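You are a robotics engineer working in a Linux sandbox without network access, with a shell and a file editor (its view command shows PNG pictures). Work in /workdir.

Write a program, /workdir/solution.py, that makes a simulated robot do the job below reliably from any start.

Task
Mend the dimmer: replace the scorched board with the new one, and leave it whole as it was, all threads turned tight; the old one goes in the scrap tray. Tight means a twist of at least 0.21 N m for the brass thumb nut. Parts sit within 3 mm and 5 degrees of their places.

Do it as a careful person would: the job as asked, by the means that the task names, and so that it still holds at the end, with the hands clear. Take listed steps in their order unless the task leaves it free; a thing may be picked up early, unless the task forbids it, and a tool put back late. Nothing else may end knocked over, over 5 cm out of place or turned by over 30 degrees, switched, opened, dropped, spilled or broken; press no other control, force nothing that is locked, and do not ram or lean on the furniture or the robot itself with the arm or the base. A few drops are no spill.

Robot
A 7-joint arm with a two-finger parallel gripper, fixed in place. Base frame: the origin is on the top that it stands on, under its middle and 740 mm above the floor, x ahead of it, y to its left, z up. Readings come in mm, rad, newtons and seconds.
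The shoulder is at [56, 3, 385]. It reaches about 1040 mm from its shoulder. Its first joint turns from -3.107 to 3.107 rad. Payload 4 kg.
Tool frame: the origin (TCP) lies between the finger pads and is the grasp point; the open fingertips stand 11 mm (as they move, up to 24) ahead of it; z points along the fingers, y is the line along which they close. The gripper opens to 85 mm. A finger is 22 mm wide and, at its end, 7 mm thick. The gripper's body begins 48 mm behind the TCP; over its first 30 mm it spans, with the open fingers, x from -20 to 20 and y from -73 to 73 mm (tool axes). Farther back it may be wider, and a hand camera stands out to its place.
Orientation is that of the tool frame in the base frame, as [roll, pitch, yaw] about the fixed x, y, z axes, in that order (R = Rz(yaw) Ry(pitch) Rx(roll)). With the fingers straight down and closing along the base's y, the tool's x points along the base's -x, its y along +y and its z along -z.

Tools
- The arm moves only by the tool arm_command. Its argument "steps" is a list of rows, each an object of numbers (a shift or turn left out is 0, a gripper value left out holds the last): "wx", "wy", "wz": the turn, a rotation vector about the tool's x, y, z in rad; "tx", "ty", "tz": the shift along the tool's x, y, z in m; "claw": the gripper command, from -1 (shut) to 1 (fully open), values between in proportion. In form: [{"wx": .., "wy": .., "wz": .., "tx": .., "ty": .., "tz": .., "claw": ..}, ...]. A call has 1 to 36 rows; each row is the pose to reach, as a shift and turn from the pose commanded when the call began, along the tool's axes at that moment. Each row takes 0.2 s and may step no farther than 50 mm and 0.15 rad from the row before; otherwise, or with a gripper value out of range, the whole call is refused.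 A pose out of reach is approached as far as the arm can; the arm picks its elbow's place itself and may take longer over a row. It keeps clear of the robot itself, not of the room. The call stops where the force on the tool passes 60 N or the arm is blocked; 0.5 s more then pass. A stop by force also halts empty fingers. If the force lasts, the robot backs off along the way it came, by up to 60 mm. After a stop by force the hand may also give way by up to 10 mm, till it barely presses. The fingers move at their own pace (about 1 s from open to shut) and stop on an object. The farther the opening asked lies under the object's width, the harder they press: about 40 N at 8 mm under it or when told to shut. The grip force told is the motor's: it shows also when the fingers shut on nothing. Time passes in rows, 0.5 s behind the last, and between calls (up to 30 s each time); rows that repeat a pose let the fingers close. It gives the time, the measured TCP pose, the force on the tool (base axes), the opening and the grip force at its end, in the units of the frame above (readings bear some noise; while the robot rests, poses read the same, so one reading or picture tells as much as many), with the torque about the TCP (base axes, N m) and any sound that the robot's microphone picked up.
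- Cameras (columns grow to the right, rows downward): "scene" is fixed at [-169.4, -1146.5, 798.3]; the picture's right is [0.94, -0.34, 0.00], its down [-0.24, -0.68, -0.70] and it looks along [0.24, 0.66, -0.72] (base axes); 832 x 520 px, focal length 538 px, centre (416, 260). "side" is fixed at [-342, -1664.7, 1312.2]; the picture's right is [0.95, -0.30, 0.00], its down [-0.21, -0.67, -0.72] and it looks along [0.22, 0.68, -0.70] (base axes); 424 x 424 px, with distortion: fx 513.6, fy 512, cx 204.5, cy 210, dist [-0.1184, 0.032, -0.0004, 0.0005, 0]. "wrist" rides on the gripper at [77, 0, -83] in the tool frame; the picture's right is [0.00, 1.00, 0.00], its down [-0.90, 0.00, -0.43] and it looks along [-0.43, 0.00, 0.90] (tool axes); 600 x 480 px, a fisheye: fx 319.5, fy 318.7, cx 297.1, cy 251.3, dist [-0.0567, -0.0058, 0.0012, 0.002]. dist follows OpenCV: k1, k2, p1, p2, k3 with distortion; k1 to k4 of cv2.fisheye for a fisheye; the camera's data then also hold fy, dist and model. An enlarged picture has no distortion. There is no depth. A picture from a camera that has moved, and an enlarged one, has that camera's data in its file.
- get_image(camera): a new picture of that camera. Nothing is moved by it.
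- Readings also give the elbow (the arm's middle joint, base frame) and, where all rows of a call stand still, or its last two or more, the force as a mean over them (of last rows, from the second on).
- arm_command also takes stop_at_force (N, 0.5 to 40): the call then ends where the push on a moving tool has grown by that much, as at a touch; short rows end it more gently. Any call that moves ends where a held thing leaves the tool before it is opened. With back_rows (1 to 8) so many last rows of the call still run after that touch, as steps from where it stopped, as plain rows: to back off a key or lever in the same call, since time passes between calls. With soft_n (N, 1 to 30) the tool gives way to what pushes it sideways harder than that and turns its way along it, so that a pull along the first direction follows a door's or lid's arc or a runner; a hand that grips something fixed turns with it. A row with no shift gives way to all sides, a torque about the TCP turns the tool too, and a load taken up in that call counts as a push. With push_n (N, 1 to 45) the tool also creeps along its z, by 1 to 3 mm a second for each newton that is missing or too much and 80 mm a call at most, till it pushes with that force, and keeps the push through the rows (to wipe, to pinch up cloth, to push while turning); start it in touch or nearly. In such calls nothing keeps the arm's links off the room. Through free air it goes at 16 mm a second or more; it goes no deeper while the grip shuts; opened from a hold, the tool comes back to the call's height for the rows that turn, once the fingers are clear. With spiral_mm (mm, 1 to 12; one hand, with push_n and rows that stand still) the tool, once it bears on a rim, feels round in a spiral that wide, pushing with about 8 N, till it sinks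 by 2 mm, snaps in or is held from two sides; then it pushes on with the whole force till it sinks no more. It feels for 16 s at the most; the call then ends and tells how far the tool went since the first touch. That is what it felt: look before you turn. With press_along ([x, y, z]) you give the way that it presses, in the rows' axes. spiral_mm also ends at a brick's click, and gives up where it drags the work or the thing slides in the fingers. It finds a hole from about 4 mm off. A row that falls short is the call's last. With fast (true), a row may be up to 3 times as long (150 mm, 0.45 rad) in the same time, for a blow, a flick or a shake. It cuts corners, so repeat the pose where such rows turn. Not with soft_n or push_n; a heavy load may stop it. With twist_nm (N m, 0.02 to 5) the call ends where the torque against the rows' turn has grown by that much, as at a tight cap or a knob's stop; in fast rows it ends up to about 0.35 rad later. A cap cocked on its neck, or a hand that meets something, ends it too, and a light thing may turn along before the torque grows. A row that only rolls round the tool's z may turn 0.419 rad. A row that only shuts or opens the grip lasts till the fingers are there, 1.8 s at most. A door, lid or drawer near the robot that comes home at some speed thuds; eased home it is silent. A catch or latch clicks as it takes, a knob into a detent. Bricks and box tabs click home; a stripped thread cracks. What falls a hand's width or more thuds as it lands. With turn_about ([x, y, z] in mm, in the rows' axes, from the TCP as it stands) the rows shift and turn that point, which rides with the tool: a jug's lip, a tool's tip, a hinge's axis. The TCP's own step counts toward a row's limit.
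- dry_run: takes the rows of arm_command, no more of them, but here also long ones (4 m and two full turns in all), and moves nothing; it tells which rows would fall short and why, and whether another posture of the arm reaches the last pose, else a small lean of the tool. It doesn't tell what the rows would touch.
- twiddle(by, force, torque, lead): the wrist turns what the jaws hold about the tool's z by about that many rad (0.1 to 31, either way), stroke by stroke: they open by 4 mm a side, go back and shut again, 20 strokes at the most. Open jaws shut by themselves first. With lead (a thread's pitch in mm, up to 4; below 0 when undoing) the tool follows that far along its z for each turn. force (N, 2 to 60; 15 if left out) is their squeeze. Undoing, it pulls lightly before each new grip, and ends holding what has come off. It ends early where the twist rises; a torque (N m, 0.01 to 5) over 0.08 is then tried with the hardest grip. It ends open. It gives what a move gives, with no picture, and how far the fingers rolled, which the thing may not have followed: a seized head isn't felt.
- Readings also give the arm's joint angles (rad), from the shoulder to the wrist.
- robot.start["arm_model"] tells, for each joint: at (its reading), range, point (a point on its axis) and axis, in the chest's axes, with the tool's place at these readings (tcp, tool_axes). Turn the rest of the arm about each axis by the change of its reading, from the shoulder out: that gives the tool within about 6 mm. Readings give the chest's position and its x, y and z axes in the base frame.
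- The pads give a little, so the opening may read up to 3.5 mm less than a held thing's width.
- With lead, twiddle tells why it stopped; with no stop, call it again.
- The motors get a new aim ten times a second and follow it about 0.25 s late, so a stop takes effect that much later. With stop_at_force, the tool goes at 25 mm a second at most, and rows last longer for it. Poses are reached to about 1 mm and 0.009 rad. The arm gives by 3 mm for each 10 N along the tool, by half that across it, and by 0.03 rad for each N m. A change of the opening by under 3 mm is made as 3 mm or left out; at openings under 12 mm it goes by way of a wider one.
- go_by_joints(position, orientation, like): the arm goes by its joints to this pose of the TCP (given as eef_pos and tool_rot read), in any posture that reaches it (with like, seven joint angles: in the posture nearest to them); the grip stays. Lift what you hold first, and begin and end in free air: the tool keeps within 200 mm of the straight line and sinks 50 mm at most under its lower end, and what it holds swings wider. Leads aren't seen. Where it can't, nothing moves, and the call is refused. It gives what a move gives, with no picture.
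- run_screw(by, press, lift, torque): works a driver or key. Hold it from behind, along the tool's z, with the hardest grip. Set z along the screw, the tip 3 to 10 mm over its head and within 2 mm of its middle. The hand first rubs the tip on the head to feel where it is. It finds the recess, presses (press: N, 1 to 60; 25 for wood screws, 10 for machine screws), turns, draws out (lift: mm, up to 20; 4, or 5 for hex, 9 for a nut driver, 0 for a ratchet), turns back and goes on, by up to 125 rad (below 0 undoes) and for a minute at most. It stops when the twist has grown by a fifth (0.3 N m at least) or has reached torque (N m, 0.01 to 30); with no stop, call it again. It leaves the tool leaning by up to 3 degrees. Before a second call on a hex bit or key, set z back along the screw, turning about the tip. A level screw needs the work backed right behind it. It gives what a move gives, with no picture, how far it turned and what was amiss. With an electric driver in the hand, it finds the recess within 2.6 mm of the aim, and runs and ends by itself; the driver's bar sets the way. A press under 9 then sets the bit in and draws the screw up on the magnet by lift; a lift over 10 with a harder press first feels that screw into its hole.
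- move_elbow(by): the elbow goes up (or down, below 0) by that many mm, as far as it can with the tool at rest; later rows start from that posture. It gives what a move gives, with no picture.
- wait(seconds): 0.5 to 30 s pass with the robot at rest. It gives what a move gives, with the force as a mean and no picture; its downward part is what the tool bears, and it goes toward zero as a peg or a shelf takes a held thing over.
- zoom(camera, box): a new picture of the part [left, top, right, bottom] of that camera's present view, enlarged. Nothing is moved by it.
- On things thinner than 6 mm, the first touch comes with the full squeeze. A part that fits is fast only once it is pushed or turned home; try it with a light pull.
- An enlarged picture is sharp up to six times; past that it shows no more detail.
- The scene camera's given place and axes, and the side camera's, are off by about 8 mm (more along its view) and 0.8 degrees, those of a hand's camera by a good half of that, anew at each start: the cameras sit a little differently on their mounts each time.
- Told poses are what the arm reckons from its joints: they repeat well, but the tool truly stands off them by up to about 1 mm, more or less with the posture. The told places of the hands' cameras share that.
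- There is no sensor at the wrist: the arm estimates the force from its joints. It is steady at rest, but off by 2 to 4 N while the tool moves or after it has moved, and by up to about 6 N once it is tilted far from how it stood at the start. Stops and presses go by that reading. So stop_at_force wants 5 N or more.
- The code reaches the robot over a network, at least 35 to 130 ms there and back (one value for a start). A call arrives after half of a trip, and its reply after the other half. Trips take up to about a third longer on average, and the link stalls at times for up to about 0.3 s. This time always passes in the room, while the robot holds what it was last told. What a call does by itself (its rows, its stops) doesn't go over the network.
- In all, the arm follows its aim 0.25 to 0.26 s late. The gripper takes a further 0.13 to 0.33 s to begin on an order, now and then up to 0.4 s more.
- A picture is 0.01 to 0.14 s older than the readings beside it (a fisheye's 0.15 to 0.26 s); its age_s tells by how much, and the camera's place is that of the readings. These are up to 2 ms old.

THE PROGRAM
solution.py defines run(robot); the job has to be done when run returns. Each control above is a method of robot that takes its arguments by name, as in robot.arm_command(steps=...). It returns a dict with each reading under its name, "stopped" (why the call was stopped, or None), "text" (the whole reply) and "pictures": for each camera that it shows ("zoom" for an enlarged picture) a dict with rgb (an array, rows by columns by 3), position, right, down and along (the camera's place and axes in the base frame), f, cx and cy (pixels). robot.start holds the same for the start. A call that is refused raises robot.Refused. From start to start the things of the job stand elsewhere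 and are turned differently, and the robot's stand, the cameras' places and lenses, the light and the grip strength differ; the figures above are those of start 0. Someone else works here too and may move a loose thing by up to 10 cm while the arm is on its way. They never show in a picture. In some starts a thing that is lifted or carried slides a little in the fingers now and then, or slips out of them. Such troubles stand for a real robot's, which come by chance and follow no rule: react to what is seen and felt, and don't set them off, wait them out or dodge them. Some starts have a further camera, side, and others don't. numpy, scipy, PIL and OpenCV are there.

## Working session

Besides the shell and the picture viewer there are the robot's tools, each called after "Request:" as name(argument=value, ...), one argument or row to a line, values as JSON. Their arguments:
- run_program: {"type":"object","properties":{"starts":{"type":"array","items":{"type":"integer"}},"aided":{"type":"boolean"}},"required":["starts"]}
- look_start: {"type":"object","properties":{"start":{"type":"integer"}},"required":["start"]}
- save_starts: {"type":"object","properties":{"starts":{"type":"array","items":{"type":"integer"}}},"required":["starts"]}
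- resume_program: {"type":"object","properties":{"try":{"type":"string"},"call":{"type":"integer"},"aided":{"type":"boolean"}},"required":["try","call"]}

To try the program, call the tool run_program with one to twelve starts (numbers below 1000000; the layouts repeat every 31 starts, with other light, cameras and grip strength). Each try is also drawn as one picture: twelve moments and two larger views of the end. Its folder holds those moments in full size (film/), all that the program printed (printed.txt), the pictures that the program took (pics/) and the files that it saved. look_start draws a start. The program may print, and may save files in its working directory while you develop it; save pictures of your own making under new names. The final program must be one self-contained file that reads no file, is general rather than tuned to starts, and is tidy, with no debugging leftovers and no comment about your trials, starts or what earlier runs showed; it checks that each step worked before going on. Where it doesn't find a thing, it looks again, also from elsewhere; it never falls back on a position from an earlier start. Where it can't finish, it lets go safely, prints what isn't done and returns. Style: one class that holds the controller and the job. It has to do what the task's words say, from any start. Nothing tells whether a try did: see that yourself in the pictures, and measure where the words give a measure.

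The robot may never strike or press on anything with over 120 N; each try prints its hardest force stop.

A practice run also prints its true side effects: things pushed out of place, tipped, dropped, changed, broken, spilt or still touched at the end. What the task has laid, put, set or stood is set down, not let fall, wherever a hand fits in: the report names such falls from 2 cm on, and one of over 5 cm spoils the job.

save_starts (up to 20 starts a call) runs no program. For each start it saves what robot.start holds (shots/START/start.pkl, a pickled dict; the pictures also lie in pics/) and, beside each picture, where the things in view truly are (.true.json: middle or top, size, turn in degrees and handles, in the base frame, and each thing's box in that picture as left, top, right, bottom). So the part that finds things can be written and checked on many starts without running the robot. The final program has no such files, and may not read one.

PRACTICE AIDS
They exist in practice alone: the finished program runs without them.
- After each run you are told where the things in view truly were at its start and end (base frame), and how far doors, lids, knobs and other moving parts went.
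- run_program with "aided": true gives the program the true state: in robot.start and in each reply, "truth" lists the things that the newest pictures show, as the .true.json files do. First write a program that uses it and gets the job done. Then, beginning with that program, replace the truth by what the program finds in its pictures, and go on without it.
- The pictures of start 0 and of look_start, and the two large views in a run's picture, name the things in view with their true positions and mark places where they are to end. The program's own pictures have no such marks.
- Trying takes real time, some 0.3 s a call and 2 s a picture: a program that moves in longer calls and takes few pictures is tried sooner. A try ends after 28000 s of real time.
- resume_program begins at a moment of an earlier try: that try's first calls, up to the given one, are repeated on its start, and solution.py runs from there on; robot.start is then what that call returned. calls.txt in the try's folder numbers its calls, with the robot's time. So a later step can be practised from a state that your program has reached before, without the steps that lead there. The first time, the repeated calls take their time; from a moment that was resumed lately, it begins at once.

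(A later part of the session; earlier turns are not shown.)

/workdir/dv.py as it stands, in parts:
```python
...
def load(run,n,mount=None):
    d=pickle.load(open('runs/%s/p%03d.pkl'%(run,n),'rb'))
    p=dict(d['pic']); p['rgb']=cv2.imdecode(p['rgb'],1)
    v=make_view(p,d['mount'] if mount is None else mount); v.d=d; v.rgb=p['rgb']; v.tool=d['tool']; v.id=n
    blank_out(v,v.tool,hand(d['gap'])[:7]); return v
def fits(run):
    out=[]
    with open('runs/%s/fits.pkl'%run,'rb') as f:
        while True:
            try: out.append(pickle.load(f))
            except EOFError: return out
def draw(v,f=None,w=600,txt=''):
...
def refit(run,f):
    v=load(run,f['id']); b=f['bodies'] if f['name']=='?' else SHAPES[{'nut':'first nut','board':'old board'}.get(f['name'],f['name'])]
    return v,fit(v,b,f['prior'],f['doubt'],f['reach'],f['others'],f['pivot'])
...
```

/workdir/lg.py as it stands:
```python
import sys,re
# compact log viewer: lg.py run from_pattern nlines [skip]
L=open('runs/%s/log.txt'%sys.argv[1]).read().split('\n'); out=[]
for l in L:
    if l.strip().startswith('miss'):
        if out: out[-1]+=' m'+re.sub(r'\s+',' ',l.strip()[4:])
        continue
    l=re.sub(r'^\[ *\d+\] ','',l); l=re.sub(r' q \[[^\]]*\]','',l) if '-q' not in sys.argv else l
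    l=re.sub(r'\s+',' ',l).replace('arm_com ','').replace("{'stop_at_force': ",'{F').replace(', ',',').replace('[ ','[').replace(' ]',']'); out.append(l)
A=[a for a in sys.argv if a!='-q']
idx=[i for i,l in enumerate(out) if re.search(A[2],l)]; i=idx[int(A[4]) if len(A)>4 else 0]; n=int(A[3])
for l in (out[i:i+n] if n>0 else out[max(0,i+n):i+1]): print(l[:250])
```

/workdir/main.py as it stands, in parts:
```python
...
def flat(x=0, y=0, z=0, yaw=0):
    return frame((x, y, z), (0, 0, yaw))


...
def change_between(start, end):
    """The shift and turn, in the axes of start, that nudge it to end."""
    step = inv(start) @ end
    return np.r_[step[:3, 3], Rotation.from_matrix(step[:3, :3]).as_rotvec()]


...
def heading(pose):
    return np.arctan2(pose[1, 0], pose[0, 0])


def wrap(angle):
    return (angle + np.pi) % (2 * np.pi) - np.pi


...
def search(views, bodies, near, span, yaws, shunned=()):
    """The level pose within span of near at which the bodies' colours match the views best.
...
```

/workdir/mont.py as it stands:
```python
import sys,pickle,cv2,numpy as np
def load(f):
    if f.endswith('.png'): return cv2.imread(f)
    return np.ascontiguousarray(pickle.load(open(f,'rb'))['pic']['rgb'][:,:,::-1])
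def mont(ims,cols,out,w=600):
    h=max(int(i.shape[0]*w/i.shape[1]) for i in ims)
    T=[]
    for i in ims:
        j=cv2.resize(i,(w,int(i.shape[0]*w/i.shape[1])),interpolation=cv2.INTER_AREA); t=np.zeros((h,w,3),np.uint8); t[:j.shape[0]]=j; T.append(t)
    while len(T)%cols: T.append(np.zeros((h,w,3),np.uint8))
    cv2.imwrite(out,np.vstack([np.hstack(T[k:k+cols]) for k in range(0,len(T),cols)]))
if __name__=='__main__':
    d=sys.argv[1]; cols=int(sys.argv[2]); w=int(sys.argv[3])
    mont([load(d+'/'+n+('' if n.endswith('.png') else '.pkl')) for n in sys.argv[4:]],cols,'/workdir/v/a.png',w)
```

```bash
cd /workdir; python lg.py 023_start8 'survey' 14 0 -q | cut -c1-250; echo; python lg.py 023_start10 'fell short' -10 0 -q; echo; python lg.py 023_start12 'fell short' -8 0 -q
```

```text
survey
 #2 18 t 1.6 [93.7,449.8,363.2] F [-0.3,-0.5,0.8] gap 85.2 0.2 q [1.44 0.38 -0.08 1.53 0.03 1.24 1.62] ['stops so far: 1',"stopped in row 1: the arm was blocked (arm near the robot's body); the commanded pose is now the measured one"] m [ -89.5 218.4
 #3 18 t 2.5 [93.7,449.7,363.9] F [0.0,-3.0,-0.1] gap 85.2 0.0 q [1.44 0.38 -0.08 1.53 0.03 1.24 1.62] ['stops so far: 2',"stopped in row 2: the arm was blocked (arm near the robot's body); the commanded pose is now the measured one"] m [ -89.5 218.3
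 #4 18 t 3.4 [93.7,449.5,364.1] F [1.1,-1.1,0.6] gap 85.2 0.1 q [1.43 0.38 -0.09 1.53 0.03 1.24 1.62] ['stops so far: 3',"stopped in row 2: the arm was blocked (arm near the robot's body); the commanded pose is now the measured one"] m [ -89.5 218.1 
!! survey raised the arm was stopped on its way (stopped in row 2: the arm was blocked (arm near the robot's body); the commanded pose is now the measured one)
back_off
 #5 8 {F25} t 4.8 [93.8,449.5,377.0] F [0.1,-0.3,-0.4] gap 85.2 0.0 q [1.43 0.37 -0.09 1.5 0.04 1.28 1.62] ['stops so far: 4',"stopped in row 4: the arm was blocked (arm near the robot's body); the commanded pose is now the measured one"] m [ 0.1 -0.
survey
 #7 18 t 6.3 [93.8,449.5,377.1] F [0.2,-0.2,-0.4] gap 85.2 0.0 q [1.43 0.37 -0.09 1.5 0.03 1.28 1.62] ['stops so far: 5',"stopped in row 2: the arm was blocked (arm near the robot's body); the commanded pose is now the measured one"] m [ -89.4 218.1 
 #8 18 t 7.2 [93.8,449.5,377.1] F [0.2,-0.1,-0.5] gap 85.2 0.0 q [1.43 0.37 -0.09 1.5 0.03 1.28 1.62] ['stops so far: 6',"stopped in row 2: the arm was blocked (arm near the robot's body); the commanded pose is now the measured one"] m [ -89.4 218.1 
 #9 18 t 8.2 [93.8,449.5,377.1] F [0.6,-0.6,0.4] gap 85.2 0.1 q [1.43 0.37 -0.09 1.5 0.04 1.28 1.62] ['stops so far: 7',"stopped in row 2: the arm was blocked (arm near the robot's body); the commanded pose is now the measured one"] m [ -89.4 218.1 -
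!! survey raised the arm was stopped on its way (stopped in row 2: the arm was blocked (arm near the robot's body); the commanded pose is now the measured one)
back_off
 #10 8 {F25} t 9.2 [93.9,449.6,379.5] F [0.4,-1.4,-0.2] gap 85.2 0.0 q [1.43 0.37 -0.1 1.49 0.04 1.28 1.62] ['stops so far: 8',"stopped in row 2: the arm was blocked (arm near the robot's body); the commanded pose is now the measured one"] m [ 0.1 0.

survey
 #2 20 t 5.7 [217.7,208.9,377.2] F [0.6,0.2,-0.3] gap 85.3 0.0 q [0.83 -0.07 -0.08 2.02 -0.01 1.19 0.02]  m [-0.1 -1.1 -0.4 2.6 0.1 -2. ]
 #3 1 t 6.5 [218.0,209.2,377.2] F [0.6,0.2,-0.3] gap 85.3 0.1 q [0.83 -0.07 -0.08 2.02 -0.01 1.19 0.02]  m [ 0.2 -0.8 -0.4 2.6 0.1 1. ]
 #6 7 t 10.1 [81.9,261.3,377.1] F [-0.5,1.0,-1.7] gap 85.3 0.1 q [1.08 -0.07 -0.38 2.01 -0.02 1.19 0.04]  m [-0.4 -0.5 -0.4 -0.3 -3.6 1.1]
 #9 7 t 16.1 [-24.5,248.0,377.6] F [-1.2,-0.1,-0.3] gap 85.3 0.1 q [2.67 -0.12 0.7 2.05 0.09 1.19 -0.11] ["out of reach,approached as far as the arm can: row 5 (row 5: the arm would meet the robot's body; short by 10.0 mm and 0.035 rad)"] m [ 35.6 13
 #10 4 t 17.2 [-23.8,248.3,377.6] F [-1.1,0.2,-0.2] gap 85.3 0.0 q [2.67 -0.12 0.7 2.05 0.09 1.19 -0.11] ["out of reach,approached as far as the arm can: row 2 (row 2: the arm would meet the robot's body; short by 19.0 mm and 0.07 rad)"] m [ 36.3 14.
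 #11 4 t 18.3 [-23.8,248.3,377.6] F [-1.0,0.3,-0.2] gap 85.3 0.1 q [2.67 -0.12 0.7 2.05 0.09 1.19 -0.11] ["out of reach,approached as far as the arm can: row 2 (row 2: the arm would meet the robot's body; short by 19.0 mm and 0.07 rad)"] m [ 36.3 14.
!! survey raised the arm was stopped on its way (it fell short)

set_down chassis
locate cover
 #416 move_el 0 {'by': 120} t 657.6 [567.3,81.2,32.3] F [-0.1,3.7,-0.6] gap 28.9 44.4 q [0.3 1.01 0.24 1.61 2.76 -0.57 -2.99] ['out of reach,approached as far as the arm can: row 1']
 #417 13 t 661.2 [473.1,254.9,286.0] F [1.8,2.3,-3.0] gap 28.9 45.3 q [1.21 1.39 2.07 1.58 1.78 -2.05 -3.06] ['out of reach,approached as far as the arm can: row 12 (row 12: joint 6,7 at its end (1 is at the shoulder); short by 15.0 mm and 0.035 rad)
 #418 move_el 0 {'by': 120} t 662.1 [473.3,254.6,286.1] F [1.7,2.5,-2.9] gap 28.9 44.8 q [1.21 1.39 2.06 1.58 1.78 -2.05 -3.06] ['out of reach,approached as far as the arm can: row 1']
 #419 3 t 663.1 [472.5,254.8,285.7] F [1.3,2.1,-2.3] gap 28.9 44.6 q [1.21 1.39 2.06 1.59 1.78 -2.05 -3.06] ['out of reach,approached as far as the arm can: row 2 (row 2: joint 6,7 at its end (1 is at the shoulder); short by 13.0 mm and 0.035 rad)'] 
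 #420 move_el 0 {'by': 120} t 664.0 [472.5,254.8,285.6] F [1.5,2.1,-2.4] gap 28.9 44.8 q [1.21 1.39 2.06 1.59 1.78 -2.05 -3.06] ['out of reach,approached as far as the arm can: row 1']
 #421 3 t 665.0 [470.5,255.7,286.9] F [2.4,0.6,-1.7] gap 28.9 44.8 q [1.22 1.39 2.07 1.6 1.78 -2.05 -3.06] ['out of reach,approached as far as the arm can: row 2 (row 2: joint 6,7 at its end (1 is at the shoulder); short by 13.0 mm and 0.035 rad)'] m
!! locate raised the arm was stopped on its way (it fell short)
```

View /workdir/runs/023_start8/film.png

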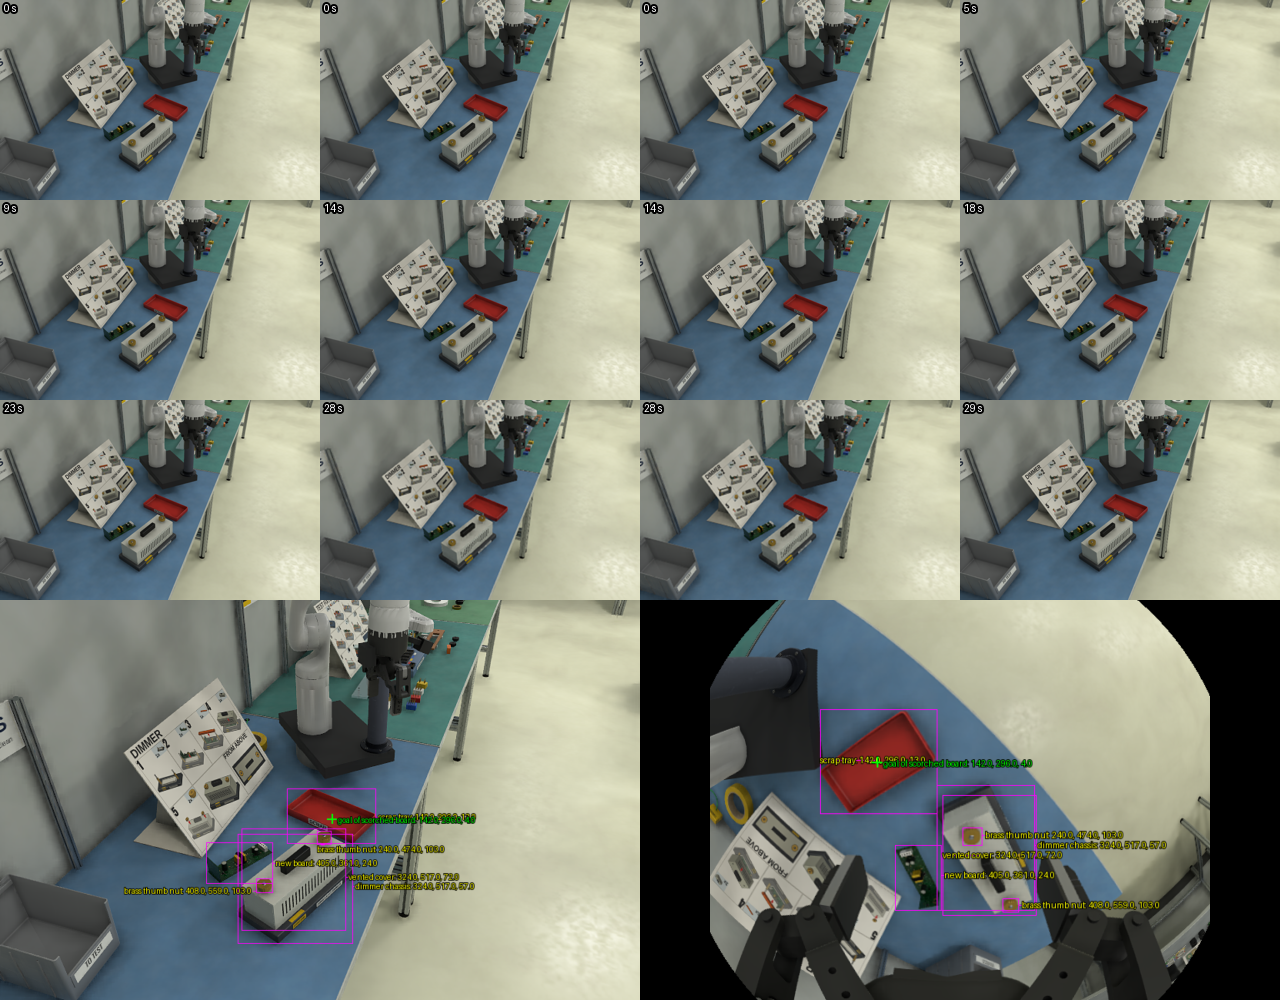

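```bash
cd /workdir && python lg.py 023_start12 'fell short' -34 0 -q | grep -v 'fit p' | sed 's/F \[[^]]*\]//; s/ m \[.*//' | cut -c1-200 | head -24; cat kin.py | head -40; ls shots/8/pics shots/10/pics; python - <<'EOF'
import pickle,numpy as np
for s in range(31):
    d=pickle.load(open('/workdir/shots/%d/start.pkl'%s,'rb')); print(s,d['eef_pos'],np.round(d['joint angles'],2),list(d['pictures']))
EOF
```

```text
 #391 1 t 632.4 [395.0,177.8,124.0]  gap 38.5 0.1 q [1.3 1.16 1.39 2.11 1.85 -1.22 -2.84] 
 #392 2 t 633.4 [394.9,177.4,178.9]  gap 38.5 0.1 q [1.34 1.06 1.51 2.08 1.99 -1.28 -2.91] 
put_on first nut
locate first nut
 #395 move_el 0 {'by': 120} t 636.1 [395.4,178.3,179.4]  gap 38.5 0.1 q [1.28 0.85 1.25 2.08 2.15 -1.02 -3.06] ['out of reach,approached as far as the arm can: row 1']
 #396 10 t 638.7 [563.6,80.6,109.2]  gap 38.5 0.0 q [0.7 1.05 0.96 1.64 2.15 -1.01 -2.38] 
 search [90] 3 140 score 0.83 [570. 81. 0. 0.] was [567. 81. 0. 0.] 0.1s
pick first nut
 #400 1 t 641.4 [563.4,80.8,109.4]  gap 49.7 0.0 q [0.7 1.05 0.96 1.65 2.15 -1.01 -2.38] 
 #401 move_el 0 {'by': 120} t 643.5 [563.7,80.8,109.7]  gap 49.7 0.1 q [0.37 0.86 0.35 1.63 2.74 -0.72 -2.82] ['out of reach,approached as far as the arm can: row 1']
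 #402 4 t 644.9 [567.4,81.4,81.7]  gap 49.7 0.0 q [0.48 0.96 0.55 1.62 2.47 -0.76 -2.76] 
 #405 1 t 647.0 [567.5,81.5,54.5]  gap 49.7 0.1 q [0.47 1.01 0.52 1.62 2.44 -0.71 -2.74] 
 #406 1 t 647.7 [567.1,81.7,54.6]  gap 49.7 0.1 q [0.47 1.01 0.52 1.62 2.43 -0.71 -2.73] 
 #407 6 {F10} t 649.5 [567.3,81.3,26.5]  gap 49.7 0.0 q [0.46 1.06 0.5 1.61 2.4 -0.67 -2.71] 
 #408 1 t 650.3 [567.4,81.5,27.0]  gap 49.7 0.0 q [0.46 1.06 0.5 1.62 2.4 -0.67 -2.71] 
 #409 1 t 651.9 [567.3,81.6,27.0]  gap 28.9 44.0 q [0.46 1.06 0.5 1.62 2.4 -0.67 -2.71] 
 #412 1 t 653.9 [567.2,81.3,32.4]  gap 28.9 45.1 q [0.46 1.05 0.51 1.62 2.4 -0.67 -2.71] 
 #413 1 t 654.7 [567.2,81.3,32.1]  gap 28.9 44.8 q [0.46 1.05 0.51 1.62 2.4 -0.68 -2.71] 
set_down chassis
locate cover
 #416 move_el 0 {'by': 120} t 657.6 [567.3,81.2,32.3]  gap 28.9 44.4 q [0.3 1.01 0.24 1.61 2.76 -0.57 -2.99] ['out of reach,approached as far as the arm can: row 1']
 #417 13 t 661.2 [473.1,254.9,286.0]  gap 28.9 45.3 q [1.21 1.39 2.07 1.58 1.78 -2.05 -3.06] ['out of reach,approached as far as the arm can: row 12 (row 12: joint 6,7 at its end (1 is at the shoulder
 #418 move_el 0 {'by': 120} t 662.1 [473.3,254.6,286.1]  gap 28.9 44.8 q [1.21 1.39 2.06 1.58 1.78 -2.05 -3.06] ['out of reach,approached as far as the arm can: row 1']
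 #419 3 t 663.1 [472.5,254.8,285.7]  gap 28.9 44.6 q [1.21 1.39 2.06 1.59 1.78 -2.05 -3.06] ['out of reach,approached as far as the arm can: row 2 (row 2: joint 6,7 at its end (1 is at the shoulder); 
import numpy as np,pickle,json
from scipy.spatial.transform import Rotation as Rot
def fk(m,q,chest):
    P=np.array(m['point']);A=np.array(m['axis']);A=A/np.linalg.norm(A,axis=1)[:,None];R=np.eye(3);t=np.zeros(3);pts=[]
    for i in range(7):
        pts.append(R@P[i]+t+chest)
        Ri=Rot.from_rotvec(A[i]*(q[i]-m['at'][i])).as_matrix()
        t=t+R@(P[i]-Ri@P[i]);R=R@Ri
    return R@np.array(m['tcp'])+t+chest,R@np.array(m['tool_axes']).T,pts
if __name__=='__main__':
  for s in range(31):
    d=pickle.load(open(f'shots/{s}/start.pkl','rb'));m=d['arm_model'];ch=np.array(d['chest position'])
    t=json.load(open(f'shots/{s}/pics/000_scene.true.json'))['things']
    b=np.array(m['point'][0][:2])
    rad=lambda n:[int(np.linalg.norm(np.array(x.get('centre',x.get('top')))[:2]-b)) for x in t if x['name']==n]
    rel=lambda n:[int((x['yaw']-np.degrees(np.arctan2(*(np.array(x.get('centre',x.get('top')))[:2]-b)[::-1]))+180)%360-180) for x in t if x['name']==n]
    print(s,b,'nuts',rad('brass thumb nut'),rel('dimmer chassis'),'board',rad('new board'),rel('new board'),'tray',rad('scrap'),rel('scrap'))
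  for q4 in (0.035,0.2,0.4,0.6,2.3,2.4,2.53):
    p,R,pts=fk(m,[0,0.5,0,q4,0,0.5,0],ch); print(q4,np.linalg.norm(pts[5]-pts[1]),np.round(pts[5]),np.round(pts[1]))
shots/10/pics:
000_scene.json
000_scene.png
000_scene.true.json
000_side.json
000_side.png
000_side.true.json
000_wrist.json
000_wrist.png
000_wrist.true.json

shots/8/pics:
000_scene.json
000_scene.png
000_scene.true.json
000_side.json
000_side.png
000_side.true.json
000_wrist.json
000_wrist.png
000_wrist.true.json
0 [-236.3, -388.1, 361.9] [-2.18  0.46  0.06  1.4  -0.03  1.28 -0.89] ['scene', 'wrist', 'side']
1 [37.5, -435.2, 312.4] [-1.58  0.39  0.07  1.69 -0.03  1.07 -1.49] ['scene', 'wrist', 'side']
2 [522.0, 151.4, 321.6] [-0.18  0.63 -0.84  1.47  0.48  1.25  2.42] ['scene', 'wrist', 'side']
3 [493.3, -254.1, 348.6] [-0.21  0.53  0.53  1.39 -0.27  1.29 -2.38] ['scene', 'wrist', 'side']
4 [395.2, -256.3, 327.7] [-0.44  0.35  0.3   1.71 -0.11  1.1  -2.37] ['scene', 'wrist', 'side']
5 [453.8, -286.6, 373.3] [-0.33  0.47  0.48  1.39 -0.22  1.33 -2.33] ['scene', 'wrist', 'side']
6 [519.6, -158.4, 301.2] [ 0.12  0.58  0.74  1.55 -0.41  1.18 -2.45] ['scene', 'wrist', 'side']
7 [34.0, -458.5, 361.0] [-1.58  0.39  0.07  1.51 -0.03  1.24 -1.48] ['scene', 'wrist', 'side']
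8 [93.7, 449.9, 363.4] [ 1.44  0.38 -0.08  1.53  0.03  1.24  1.62] ['scene', 'wrist', 'side']
9 [522.2, 149.4, 296.1] [-0.16  0.65 -0.79  1.52  0.48  1.18  2.43] ['scene', 'wrist', 'side']
10 [360.9, 305.0, 319.6] [ 0.72  0.37 -0.09  1.7   0.04  1.08  2.32] ['scene', 'wrist', 'side']
11 [396.5, 308.8, 371.6] [ 0.64  0.39 -0.14  1.49  0.06  1.27  2.35] ['scene', 'wrist', 'side']
12 [197.1, 447.7, 361.1] [ 1.23  0.42 -0.06  1.48  0.03  1.25  1.85] ['scene', 'wrist', 'side']
13 [308.1, 369.6, 316.2] [ 0.9   0.41 -0.11  1.64  0.05  1.09  2.12] ['scene', 'wrist', 'side']
14 [471.1, -270.6, 329.6] [-0.35  0.51  0.38  1.46 -0.2   1.21 -2.39] ['scene', 'wrist', 'side']
15 [422.1, 113.5, 281.2] [-0.32  0.46 -0.86  1.89  0.42  0.98  2.42] ['scene', 'wrist', 'side']
16 [539.6, -65.6, 340.6] [ 0.39  0.56  0.87  1.48 -0.44  1.3  -2.62] ['scene', 'wrist', 'side']
17 [460.6, 305.1, 276.9] [ 0.51  0.59 -0.22  1.49  0.14  1.08  2.38] ['scene', 'wrist', 'side']
18 [409.2, 373.7, 321.5] [ 0.88  0.55  0.1   1.4  -0.05  1.2   2.37] ['scene', 'wrist', 'side']
19 [363.7, 401.9, 307.7] [ 0.84  0.55 -0.14  1.44  0.08  1.15  2.15] ['scene', 'wrist', 'side']
20 [378.2, 345.4, 371.8] [ 0.74  0.42 -0.13  1.44  0.05  1.28  2.27] ['scene', 'wrist', 'side']
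21 [543.6, -5.7, 327.5] [ 0.72  0.85  1.46  1.52 -0.85  1.52 -2.4 ] ['scene', 'wrist', 'side']
22 [467.3, 228.8, 307.7] [ 0.17  0.52 -0.52  1.57  0.28  1.12  2.39] ['scene', 'wrist', 'side']
23 [413.0, 341.8, 303.5] [ 0.67  0.53 -0.15  1.5   0.08  1.12  2.3 ] ['scene', 'wrist', 'side']
24 [263.9, 335.7, 290.7] [ 0.93  0.34 -0.12  1.86  0.05  0.95  2.07] ['scene', 'wrist', 'side']
25 [-0.9, -517.4, 299.5] [-1.57  0.59  0.2   1.4  -0.12  1.17 -1.35] ['scene', 'wrist', 'side']
26 [511.3, -1.0, 345.9] [-0.72  0.76 -1.34  1.54  0.75  1.43  2.48] ['scene', 'wrist', 'side']
27 [444.4, -312.4, 361.6] [-0.51  0.48  0.28  1.38 -0.13  1.3  -2.35] ['scene', 'wrist', 'side']
28 [336.2, 307.4, 352.7] [ 0.74  0.3  -0.13  1.67  0.04  1.16  2.26] ['scene', 'wrist', 'side']
29 [247.9, -465.1, 322.6] [-1.16  0.52  0.04  1.43 -0.02  1.19 -1.93] ['scene', 'wrist', 'side']
30 [539.0, -214.2, 272.2] [-0.1   0.66  0.56  1.44 -0.37  1.14 -2.42] ['scene', 'wrist', 'side']
```

View /workdir/start0/pics/000_side.png

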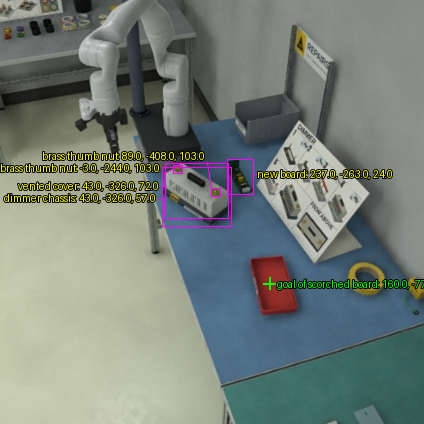

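```bash
cd /workdir && cat > qs.py <<'EOF'
import sys,re,numpy as np
# posture trace: prints calls at which the posture is off
for run in sys.argv[2:]:
    L=open('runs/%s/log.txt'%run).read().split('\n'); ctx=''; last=None; out=[]
    for l in L:
        m=re.search(r'#(\d+) (\w+).* t \S+ (\[[^\]]*\]) F.* q \[([^\]]*)\]',l)
        if not m:
            if re.match(r'\[ *\d+\] [a-z]',l): ctx=l[7:40]
            continue
        q=np.array(m.group(4).split(),float); bad=abs(np.sin(q[1])*np.sin(q[2]))>float(sys.argv[1]) or abs(q[4])>1.2 or abs(q[6])>2.5 or q[5]<0.3
        if bad and (last is None or np.abs(q-last).max()>0.6): out.append('  #%s %s %s %s | %s'%(m.group(1),m.group(2)[:6],m.group(3),q,ctx)); last=q
        if not bad: last=None
    print(run,len(out)); print('\n'.join(out[:9]))
EOF
python qs.py 0.5 023_start12 023_start11 023_start2 023_start4
```

```text
023_start12 31
  #120 arm_co [482.0, 139.4, 123.5] [-0.24  0.97 -0.92  1.84  1.    0.89  1.44] | take_stance second nut 1
  #122 arm_co [481.9, 139.7, 123.9] [-0.24  0.96 -0.92  1.84  1.    0.89  1.45] | take_stance second nut 1
  #124 arm_co [482.2, 139.3, 124.8] [-0.23  0.95 -0.89  1.84  0.98  0.86  1.45] | take_stance second nut 1
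  #125 arm_co [482.5, 139.6, 125.1] [ 0.82  0.85  0.79  1.88 -0.85  0.79 -1.54] | take_stance second nut 1
  #126 arm_co [482.3, 139.4, 125.5] [-0.22  0.93 -0.87  1.84  0.96  0.85  1.47] | take_stance second nut 1
  #127 arm_co [482.8, 139.0, 126.3] [ 0.87  0.88  0.88  1.89 -0.92  0.84 -1.48] | take_stance second nut 1
  #128 arm_co [481.8, 139.6, 127.0] [-0.2   0.91 -0.82  1.84  0.92  0.82  1.51] | take_stance second nut 1
  #129 arm_co [482.6, 139.7, 126.9] [ 0.87  0.88  0.87  1.89 -0.92  0.84 -1.49] | take_stance second nut 1
  #130 arm_co [481.6, 139.9, 126.9] [-0.2   0.91 -0.82  1.84  0.91  0.82  1.52] | take_stance second nut 1
023_start11 37
  #61 arm_co [387.6, 609.4, 176.4] [ 1.23  1.18  0.58  0.65 -0.54  1.41 -2.11] | take_stance first nut 1
  #69 arm_co [387.2, 609.4, 122.9] [ 0.88  1.31 -0.79  0.68  0.79  1.34  2.02] | take_stance first nut 1
  #70 arm_co [387.0, 609.4, 123.6] [ 1.33  1.31  0.96  0.72 -0.93  1.4  -1.98] | take_stance first nut 1
  #71 arm_co [386.9, 609.4, 123.5] [ 0.87  1.32 -0.86  0.67  0.85  1.36  2.01] | take_stance first nut 1
  #72 arm_co [387.1, 609.0, 123.8] [ 1.33  1.3   0.93  0.72 -0.9   1.39 -1.99] | take_stance first nut 1
  #73 arm_co [386.8, 609.3, 124.4] [ 0.89  1.3  -0.76  0.67  0.75  1.34  2.03] | take_stance first nut 1
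  #74 arm_co [386.6, 609.1, 124.6] [ 1.31  1.28  0.84  0.71 -0.81  1.37 -2.02] | take_stance first nut 1
  #75 arm_co [387.1, 609.6, 125.0] [ 0.86  1.33 -0.89  0.67  0.87  1.38  2.01] | take_stance first nut 1
  #76 arm_co [387.0, 609.1, 124.9] [ 1.31  1.28  0.84  0.71 -0.81  1.37 -2.01] | take_stance first nut 1
023_start2 79
  #2 move_e [521.9, 151.4, 321.8] [ 0.1   0.52 -0.34  1.48  0.18  1.17  2.67] | survey
  #62 arm_co [528.5, 521.3, 178.8] [ 0.99  1.22  0.66  0.58 -0.62  1.46 -2.11] | take_stance first nut 1
  #72 arm_co [527.7, 520.9, 122.4] [ 0.69  1.3  -0.63  0.61  0.63  1.33  2.09] | take_stance first nut 1
  #73 arm_co [528.2, 521.6, 122.3] [ 1.03  1.29  0.76  0.63 -0.73  1.38 -2.07] | take_stance first nut 1
  #74 arm_co [527.5, 521.1, 123.7] [ 0.65  1.36 -0.91  0.6   0.9   1.41  2.03] | take_stance first nut 1
  #75 arm_co [528.0, 521.3, 123.3] [ 1.05  1.3   0.85  0.64 -0.82  1.4  -2.04] | take_stance first nut 1
  #76 arm_co [527.6, 521.0, 123.8] [ 0.67  1.32 -0.75  0.6   0.74  1.37  2.07] | take_stance first nut 1
  #77 arm_co [528.0, 521.4, 124.4] [ 1.03  1.29  0.76  0.64 -0.73  1.38 -2.07] | take_stance first nut 1
  #78 arm_co [527.8, 521.1, 125.3] [ 0.65  1.35 -0.88  0.59  0.87  1.4   2.04] | take_stance first nut 1
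023_start4 30
  #68 arm_co [316.2, 105.4, 121.0] [ 0.59  0.57  0.27  2.42 -0.71  0.22 -1.56] | take_stance first nut 1
  #73 arm_co [316.3, 105.6, 122.4] [-0.24  0.78 -0.89  2.39  1.28  0.61  0.99] | take_stance first nut 1
  #74 arm_co [316.3, 106.2, 122.6] [ 0.62  0.57  0.3   2.42 -0.73  0.24 -1.55] | take_stance first nut 1
  #75 arm_co [315.7, 105.8, 124.1] [-0.24  0.78 -0.9   2.39  1.28  0.62  0.99] | take_stance first nut 1
  #76 arm_co [316.0, 106.3, 123.7] [ 0.63  0.56  0.32  2.42 -0.73  0.25 -1.56] | take_stance first nut 1
  #77 arm_co [316.1, 105.7, 124.7] [-0.24  0.78 -0.91  2.39  1.28  0.62  0.99] | take_stance first nut 1
  #78 arm_co [316.3, 106.3, 124.3] [ 0.62  0.56  0.31  2.41 -0.72  0.25 -1.57] | take_stance first nut 1
  #79 arm_co [315.8, 105.7, 124.9] [-0.25  0.79 -0.92  2.39  1.28  0.63  0.99] | take_stance first nut 1
  #80 arm_co [316.0, 106.1, 125.2] [ 0.63  0.56  0.32  2.42 -0.71  0.25 -1.57] | take_stance first nut 1
```

```bash
cd /workdir && python lg.py 023_start11 'put_on new board' 75 0 -q | awk '!(/fit p/ && $2==p){print} {p=$2}' | sed 's/ m \[.*//; s/gap //' | cut -c1-215 | awk 'NR<6||NR>14'
```

```text
put_on new board
locate new board
 #265 20 t 492.5 [401.6,435.4,216.5] F [-0.8,1.8,0.3] 44.0 0.1 q [1.05 0.67 0.21 1.57 -0.15 0.77 0.26] 
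 #266 6 t 494.3 [545.2,519.2,216.4] F [1.4,0.4,1.0] 44.0 0.1 q [0.96 1. 0.32 0.89 -0.26 1.09 -0.14] 
 search [57] 8 140 score 0.87 [543.79 525.69 0. -148.] was [549.79 522.69 0. -148.] 0.6s
 #278 1 t 505.2 [545.5,524.9,31.9] F [0.2,-0.8,0.1] 44.0 0.0 q [0.87 1.43 0.21 0.47 -0.22 1.25 -0.18] 
 #279 1 t 506.5 [545.4,525.1,32.1] F [-0.1,-0.6,0.5] 24.0 39.7 q [0.87 1.43 0.21 0.47 -0.22 1.25 -0.18] 
 fit p060 board HELD q 0.90 n 233 [545.54 525.14 0.49 -146.47] change [-0.09 0.34 0.46 -0.18 -0.19 0.12]
 #282 1 t 508.7 [545.2,524.7,36.6] F [0.7,-1.5,-2.1] 24.0 39.4 q [0.87 1.42 0.21 0.47 -0.22 1.25 -0.18] 
 #283 1 t 509.5 [545.3,524.9,36.7] F [0.8,-1.3,-1.8] 24.0 39.9 q [0.87 1.42 0.21 0.47 -0.22 1.25 -0.18] 
 fit p061 board HELD q 0.88 n 233 [545.07 524.87 5.13 -146.5] change [-0.1 0.37 0.48 -0.14 -0.19 0.1]
set_down chassis
locate chassis
 #286 9 t 512.2 [544.0,524.6,177.0] F [0.7,1.0,-1.9] 0.0 21.3 q [0.86 1.25 0.21 0.41 -0.2 1.48 -0.2] ['stopped in row 4: the held thing left the tool; the commanded pose is now the measured one']
!! locate raised the new board is not between the fingers
!! set_down raised the new board is not between the fingers
!! put_on raised the new board is not between the fingers
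back_off
 #287 1 t 513.9 [544.3,524.7,176.9] F [-0.1,1.5,-1.6] 50.0 0.1 q [0.86 1.25 0.21 0.41 -0.2 1.48 -0.2] 
 #288 9 {F25} t 516.3 [541.5,522.4,217.3] F [0.8,1.8,1.1] 50.0 0.0 q [0.86 1.22 0.21 0.37 -0.19 1.56 -0.2] 
put_on new board
locate new board
 #289 4 t 517.9 [538.6,520.9,217.9] F [0.9,2.2,0.7] 50.0 0.0 q [0.95 0.98 0.26 0.92 -0.19 1.07 -0.17] 
 search [62] 8 140 score 0.87 [543.56 527.5 0. -142.73] was [543.56 524.5 0. -146.73] 0.4s
 fit p063 board q 0.81 n 305 [544.16 526.57 -0. -141.56] change [-1.63 -1.4 -0. -0. 0. 5.16]
pick new board
 #293 1 t 520.9 [538.8,520.6,217.6] F [0.7,2.4,0.6] 44.0 0.0 q [0.95 0.98 0.26 0.92 -0.19 1.07 -0.17] 
 #294 6 t 522.9 [546.3,528.3,91.0] F [0.5,-0.8,1.3] 44.0 0.4 q [0.85 1.36 0.14 0.45 -0.15 1.33 -0.11] 
 fit p064 board q 0.92 n 289 [544.26 526.19 -0. -141.62] change [0.16 0.35 0. -0. -0. -0.05]
 #297 1 t 525.0 [544.6,525.6,59.8] F [-0.3,1.1,0.3] 44.0 0.0 q [0.85 1.39 0.14 0.48 -0.14 1.28 -0.12] 
 #298 1 t 525.8 [543.1,524.8,56.8] F [-0.3,0.3,-1.2] 44.0 0.1 q [0.86 1.39 0.14 0.48 -0.14 1.28 -0.12] 
 #299 5 {F10} t 527.3 [545.2,525.6,32.3] F [-0.1,0.3,0.0] 44.0 0.1 q [0.85 1.44 0.14 0.46 -0.15 1.25 -0.11] 
 #300 1 t 528.0 [545.4,525.8,32.8] F [-0.2,0.3,0.0] 44.0 0.1 q [0.85 1.43 0.14 0.46 -0.15 1.25 -0.11] 
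 #301 1 t 528.8 [544.6,526.7,32.5] F [0.8,0.0,-0.8] 44.0 0.1 q [0.85 1.44 0.14 0.46 -0.15 1.25 -0.12] 
 #302 1 t 529.5 [544.7,526.5,32.3] F [1.0,0.3,-1.0] 44.0 0.1 q [0.85 1.44 0.14 0.46 -0.15 1.25 -0.11] 
 #303 1 t 531.1 [544.6,526.6,32.3] F [0.9,0.5,-0.9] 24.0 39.7 q [0.85 1.44 0.14 0.46 -0.15 1.25 -0.11] 
 fit p065 board HELD q 0.87 n 233 [544.23 526.09 0.41 -141.54] change [0.29 0.42 0.25 0.06 -0.19 -0.1]
 #306 1 t 533.1 [544.4,525.5,36.8] F [1.1,1.4,-1.9] 24.0 39.9 q [0.85 1.42 0.14 0.47 -0.15 1.25 -0.11] 
 #307 1 t 533.9 [544.4,525.5,36.8] F [1.1,1.3,-1.8] 24.0 39.9 q [0.85 1.42 0.14 0.47 -0.15 1.25 -0.11] 
 fit p066 board HELD q 0.92 n 233 [543.84 525.52 4.96 -141.55] change [0.28 0.42 0.27 0.09 -0.16 -0.1]
set_down chassis
locate chassis
 #310 8 t 537.9 [448.9,496.3,200.7] F [1.1,1.6,-1.3] 24.0 39.6 q [0.94 0.94 0.09 1.03 -0.08 1.17 0.19] 
 search [67] 10 140 score 0.59 [336.85 528.02 0. -120.03] was [339.85 528.02 0. -120.03] 0.2s
 fit p068 chassis q 0.66 n 484 [339.2 527.59 0. -119.91] change [0.69 -0.35 0. -0. -0. 0.12]
 #314 5 t 542.5 [339.8,527.4,175.2] F [0.8,0.4,0.2] 24.0 39.5 q [1.12 0.89 0.08 1.23 -0.08 1.02 0.01] 
 fit p069 board HELD q 0.88 n 234 [339.63 527.39 143.07 -120.33] change [0.34 0.31 0.15 -0.13 -0.2 -0.14]
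 #317 20 {F9} t 548.4 [339.7,527.0,74.7] F [1.8,-0.5,-1.6] 24.0 39.9 q [1.11 1.04 0.07 1.27 -0.08 0.83 0.02] 
 #318 1 {F9} t 549.2 [339.8,527.5,69.9] F [1.3,-1.0,-1.5] 24.0 40.1 q [1.11 1.05 0.07 1.26 -0.08 0.82 0.02] 
 #319 1 t 549.9 [339.8,527.4,70.1] F [1.3,-0.9,-1.5] 24.0 40.1 q [1.11 1.05 0.07 1.27 -0.08 0.82 0.02] 
 #320 10 {F5} t 552.6 [339.9,527.7,62.3] F [0.0,0.6,-0.7] 24.0 39.9 q [1.11 1.07 0.06 1.26 -0.08 0.81 0.02] ["stopped in row 10: the force on the tool changed by as much as was asked; the commanded pose now lies on 
 fit p070 board HELD q 0.86 n 233 [339.63 527.18 30.52 -119.83] change [0.27 0.55 0.36 0.24 -0.13 -0.08]
 #323 1 t 555.3 [339.9,527.7,62.2] F [0.0,0.9,-0.9] 44.0 0.1 q [1.11 1.07 0.06 1.26 -0.08 0.81 0.02] 
 #324 2 t 556.3 [339.5,527.5,116.7] F [0.7,0.2,-1.1] 44.0 0.0 q [1.11 0.98 0.06 1.26 -0.07 0.91 0.02] 
 fit p071 board q 0.93 n 277 [339.73 527.25 29.95 -119.73] change [0.04 0.63 -0.06 0.31 -0.28 0.18]
put_on bar
locate bar
 #327 17 t 561.5 [163.6,414.4,178.7] F [1.4,1.1,-1.3] 44.0 0.1 q [1.06 0.63 -0.39 1.88 0.36 0.7 1.13] 
 search [72] 3 140 score 0.94 [192. 405. 0. 160.] was [189. 405. 0. 160.] 0.2s
 fit p073 bar q 0.97 n 146 [189.52 405.99 0. 160.22] change [-0.15 -1.11 0. -0. 0. 0.22]
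```

```bash
cd /workdir && python lg.py 023_start11 'set_down chassis' 52 2 -q | awk '!(/fit p/ && $2==p){print} {p=$2}' | sed 's/ m \[.*//; s/gap //' | cut -c1-205
```

```text
set_down chassis
locate chassis
 #349 16 t 586.5 [448.4,496.6,201.8] F [-0.9,1.4,-0.2] 24.0 39.7 q [0.95 0.94 0.11 1.04 -0.1 1.17 0.2] 
 search [77] 18 140 score 0.69 [339.2 527.59 0. -119.91] was [339.2 527.59 0. -119.91] 0.2s
 fit p078 chassis q 0.70 n 498 [337.5 528.69 0. -119.01] change [-0.11 -2.02 0. -0. -0. 0.9]
 #353 5 t 591.0 [336.9,528.8,171.2] F [-0.7,0.1,0.2] 24.0 39.7 q [1.15 0.9 0.13 1.23 -0.11 1.02 0.05] 
 fit p079 bar HELD q 0.98 n 91 [337.16 528.97 143.72 -118.84] change [-0.17 0.2 0.12 0.01 -0.93 0.01]
 #356 6 {F9} t 594.0 [336.8,528.1,144.8] F [-1.4,1.4,1.4] 24.0 39.7 q [1.14 0.93 0.12 1.26 -0.12 0.95 0.06] 
 #357 1 t 594.7 [336.9,528.3,145.0] F [-1.3,1.5,1.4] 24.0 39.9 q [1.14 0.93 0.12 1.26 -0.12 0.95 0.06] 
 #358 1 t 595.5 [338.2,528.2,144.5] F [-1.4,1.5,1.7] 24.0 40.1 q [1.14 0.93 0.12 1.25 -0.12 0.95 0.06] 
 #359 20 {F5} t 597.6 [338.8,528.7,140.8] F [-1.1,0.8,1.3] 24.0 39.5 q [1.15 0.93 0.12 1.27 -0.11 0.93 0.05] ["stopped in row 8: the force on the tool changed by as much as was asked; the commanded pose no
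 #360 3 {'push_n': 6,'spiral_mm': 3,'press_along': [-0.015999317342071318,-0.006591761998179516,0.9998502740502436]} t 600.8 [337.3,527.0,133.4] F [-0.1,0.2,1.7] 24.0 40.2 q [1.15 0.91 0.11 1.35 -0.12 0.81
 #361 20 {F5} t 602.1 [337.3,527.0,133.2] F [-0.6,0.0,1.4] 24.0 40.4 q [1.15 0.91 0.11 1.36 -0.12 0.81 0.06] ["stopped in row 4: the force on the tool changed by as much as was asked; the commanded pose no
 #362 3 {'push_n': 6,'spiral_mm': 3,'press_along': [-0.06994284733753256,-0.0035838474725019068,0.9975445624851113]} t 609.8 [336.9,524.6,127.5] F [0.7,0.2,1.2] 24.0 40.1 q [1.15 0.89 0.11 1.43 -0.11 0.71 
 #363 20 {F5} t 611.2 [336.9,524.6,127.4] F [0.9,0.2,1.3] 24.0 39.5 q [1.15 0.89 0.11 1.43 -0.11 0.71 0.06] ["stopped in row 4: the force on the tool changed by as much as was asked; the commanded pose now
 #364 3 {'push_n': 6,'spiral_mm': 3,'press_along': [-0.11673324714446581,-0.008533803217347806,0.9931266400685045]} t 628.3 [337.1,523.7,125.0] F [7.0,4.6,2.7] 24.0 39.8 q [1.16 0.88 0.11 1.47 -0.09 0.65 0
 fit p080 bar HELD q 0.97 n 94 [339.25 527.52 96.65 -119.49] change [-0.07 0.36 -1.47 0.01 1.31 -0.07]
!! set_down raised the bar did not go down into its place
!! put_on raised the bar did not go down into its place
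back_off
 #367 9 {F25} t 631.9 [329.7,513.7,135.5] F [1.0,-0.2,-22.2] 24.0 39.1 q [1.16 0.86 0.11 1.48 -0.09 0.7 0.02] 
put_on bar
set_down chassis
locate chassis
 #368 7 t 634.0 [421.8,474.9,134.2] F [-0.5,-3.9,-14.8] 24.0 39.3 q [0.95 1.04 0.08 1.05 -0.07 1.18 0.18] ['stops so far: 1','stopped in row 7: the arm was blocked; the commanded pose is now the measured o
 #369 4 t 635.5 [428.0,476.5,137.8] F [2.6,7.0,-9.1] 24.0 39.9 q [0.94 1.07 0.07 0.97 -0.06 1.26 0.17] ['stops so far: 2','stopped in row 4: the arm was blocked; the commanded pose is now the measured one'
 #370 5 t 637.5 [431.5,477.2,142.7] F [1.3,3.4,-16.8] 24.0 40.4 q [0.93 1.04 0.05 1.02 -0.05 1.2 0.18] ['stops so far: 3','stopped in row 5: the arm was blocked; the commanded pose is now the measured one'
!! locate raised the arm was stopped on its way (stopped in row 5: the arm was blocked; the commanded pose is now the measured one)
!! set_down raised the arm was stopped on its way (stopped in row 5: the arm was blocked; the commanded pose is now the measured one)
!! put_on raised the arm was stopped on its way (stopped in row 5: the arm was blocked; the commanded pose is now the measured one)
back_off
 #371 9 {F25} t 640.4 [424.2,467.6,145.6] F [3.3,5.4,-18.1] 24.0 39.6 q [0.93 1.06 0.05 0.98 -0.04 1.28 0.18] ['stops so far: 4','stopped in row 9: the arm was blocked; the commanded pose is now the measur
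put_on bar
set_down chassis
locate chassis
 #372 5 t 642.5 [435.9,486.7,147.3] F [1.0,2.1,-17.6] 24.0 39.7 q [0.93 1.04 0.04 1. -0.03 1.2 0.17] ['stops so far: 5','stopped in row 5: the arm was blocked; the commanded pose is now the measured one']
 #373 4 t 644.3 [434.2,480.8,148.7] F [1.9,2.6,-14.6] 24.0 40.1 q [0.92 1.04 0.03 1. -0.03 1.21 0.17] ['stops so far: 6','stopped in row 4: the arm was blocked; the commanded pose is now the measured one']
 #374 4 t 646.2 [434.7,479.2,150.8] F [1.2,2.1,-13.3] 24.0 39.9 q [0.92 1.03 0.02 1.01 -0.02 1.21 0.17] ['stops so far: 7','stopped in row 4: the arm was blocked; the commanded pose is now the measured one
!! locate raised the arm was stopped on its way (stopped in row 4: the arm was blocked; the commanded pose is now the measured one)
!! set_down raised the arm was stopped on its way (stopped in row 4: the arm was blocked; the commanded pose is now the measured one)
!! put_on raised the arm was stopped on its way (stopped in row 4: the arm was blocked; the commanded pose is now the measured one)
back_off
 #375 8 {F25} t 648.4 [429.0,472.1,159.8] F [4.0,4.9,-21.0] 24.0 40.3 q [0.92 1.03 0.02 0.98 -0.02 1.28 0.16] ['stops so far: 7']
put_on bar
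set_down chassis
locate chassis
 #376 4 t 649.9 [459.5,517.0,269.1] F [1.2,0.7,-0.1] 0.0 32.3 q [0.92 0.86 0.01 0.98 -0.01 1.2 0.16] ['stops so far: 7','stopped in row 4: the held thing left the tool; the commanded pose is now the measur
!! locate raised the bar is not between the fingers
!! set_down raised the bar is not between the fingers
!! put_on raised the bar is not between the fingers
```

View /workdir/runs/023_start11/film.png

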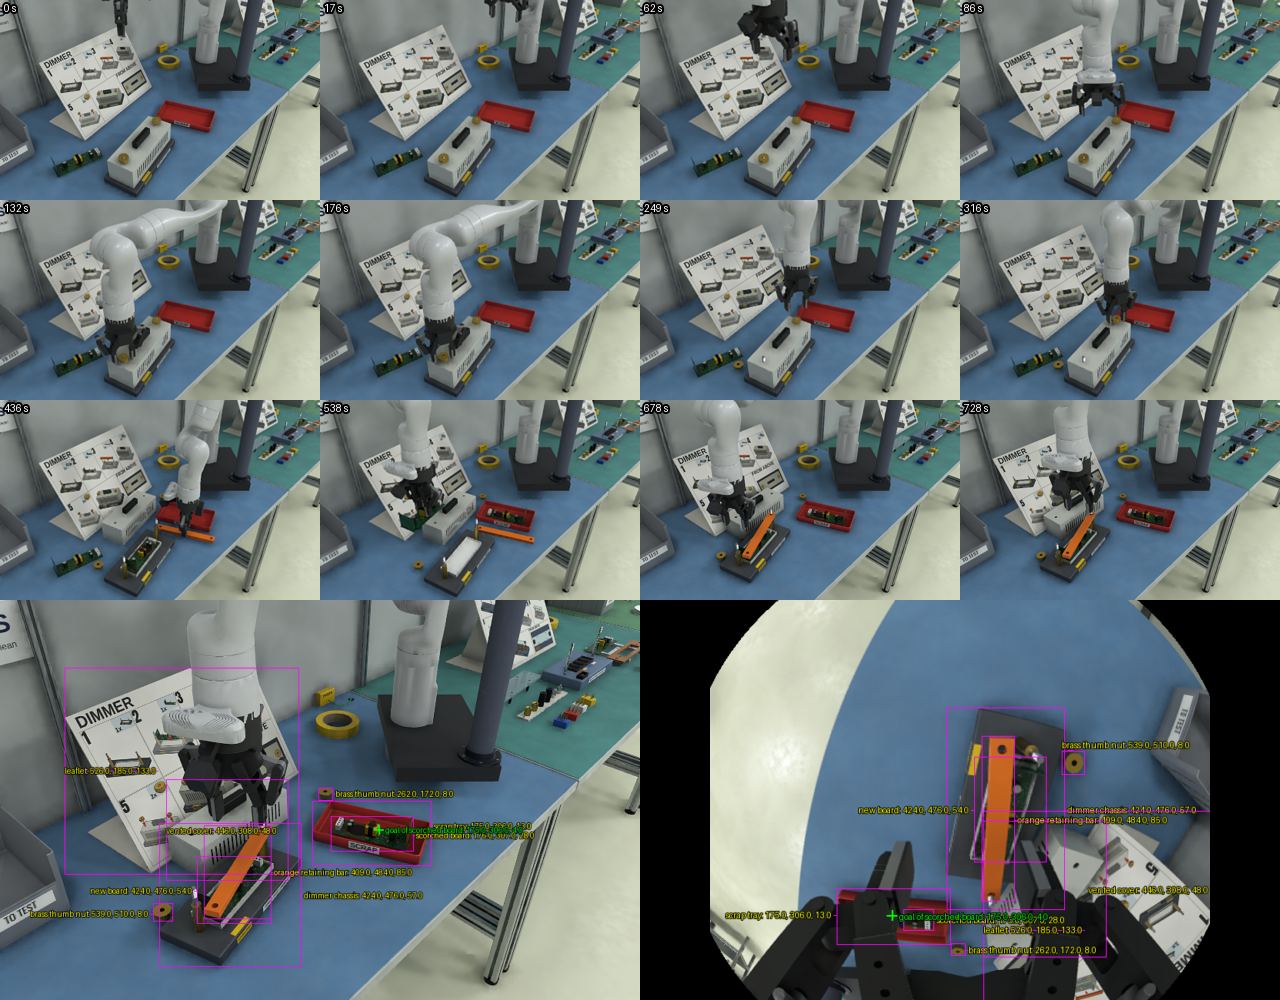

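```bash
cd /workdir && cat > chs.py <<'EOF'
from dv import *
def cases(pats):
    out=[]
    for run in sorted(r[5:] for p in pats for r in glob.glob('runs/'+p)):
        if not os.path.exists('runs/%s/fits.pkl'%run): continue
        F=fits(run); bars=[f for f in F if f['name']=='bar' and f['pivot'] is None and abs(f['pose'][2,3]-79)<2]
        for f in F:
            if f['name']!='chassis' or f['reach']!=9: continue
            d=pickle.load(open('runs/%s/p%03d.pkl'%(run,f['id']),'rb'))
            if d['held']=='cover': continue
            ref=bars[1]['pose']@flat(z=-79)
            if abs(wrap(heading(ref)-heading(f['prior'])))>2: ref=ref@flat(yaw=np.pi)
            out.append((run,f,d['held'],ref))
    return out
if __name__=='__main__':
    ims=[]
    for run,f,held,ref in cases(['018_*','023_*']):
        c=(change_between(ref,f['pose'])*[1,1,1,57,57,57])[[0,1,5]]
        print(run,f['id'],held,c.round(1),'%.2f'%f['q'])
        if abs(c[1])+1.6*abs(c[2])>1.6 and len(ims)<6: v,r=refit(run,f); ims.append(draw(v,r,700,run))
    mont(ims,3,'v/a.png',640)
EOF
python chs.py | column -c 200
```

```text
bash: column: command not found
Exception ignored on flushing sys.stdout:
BrokenPipeError: [Errno 32] Broken pipe
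```

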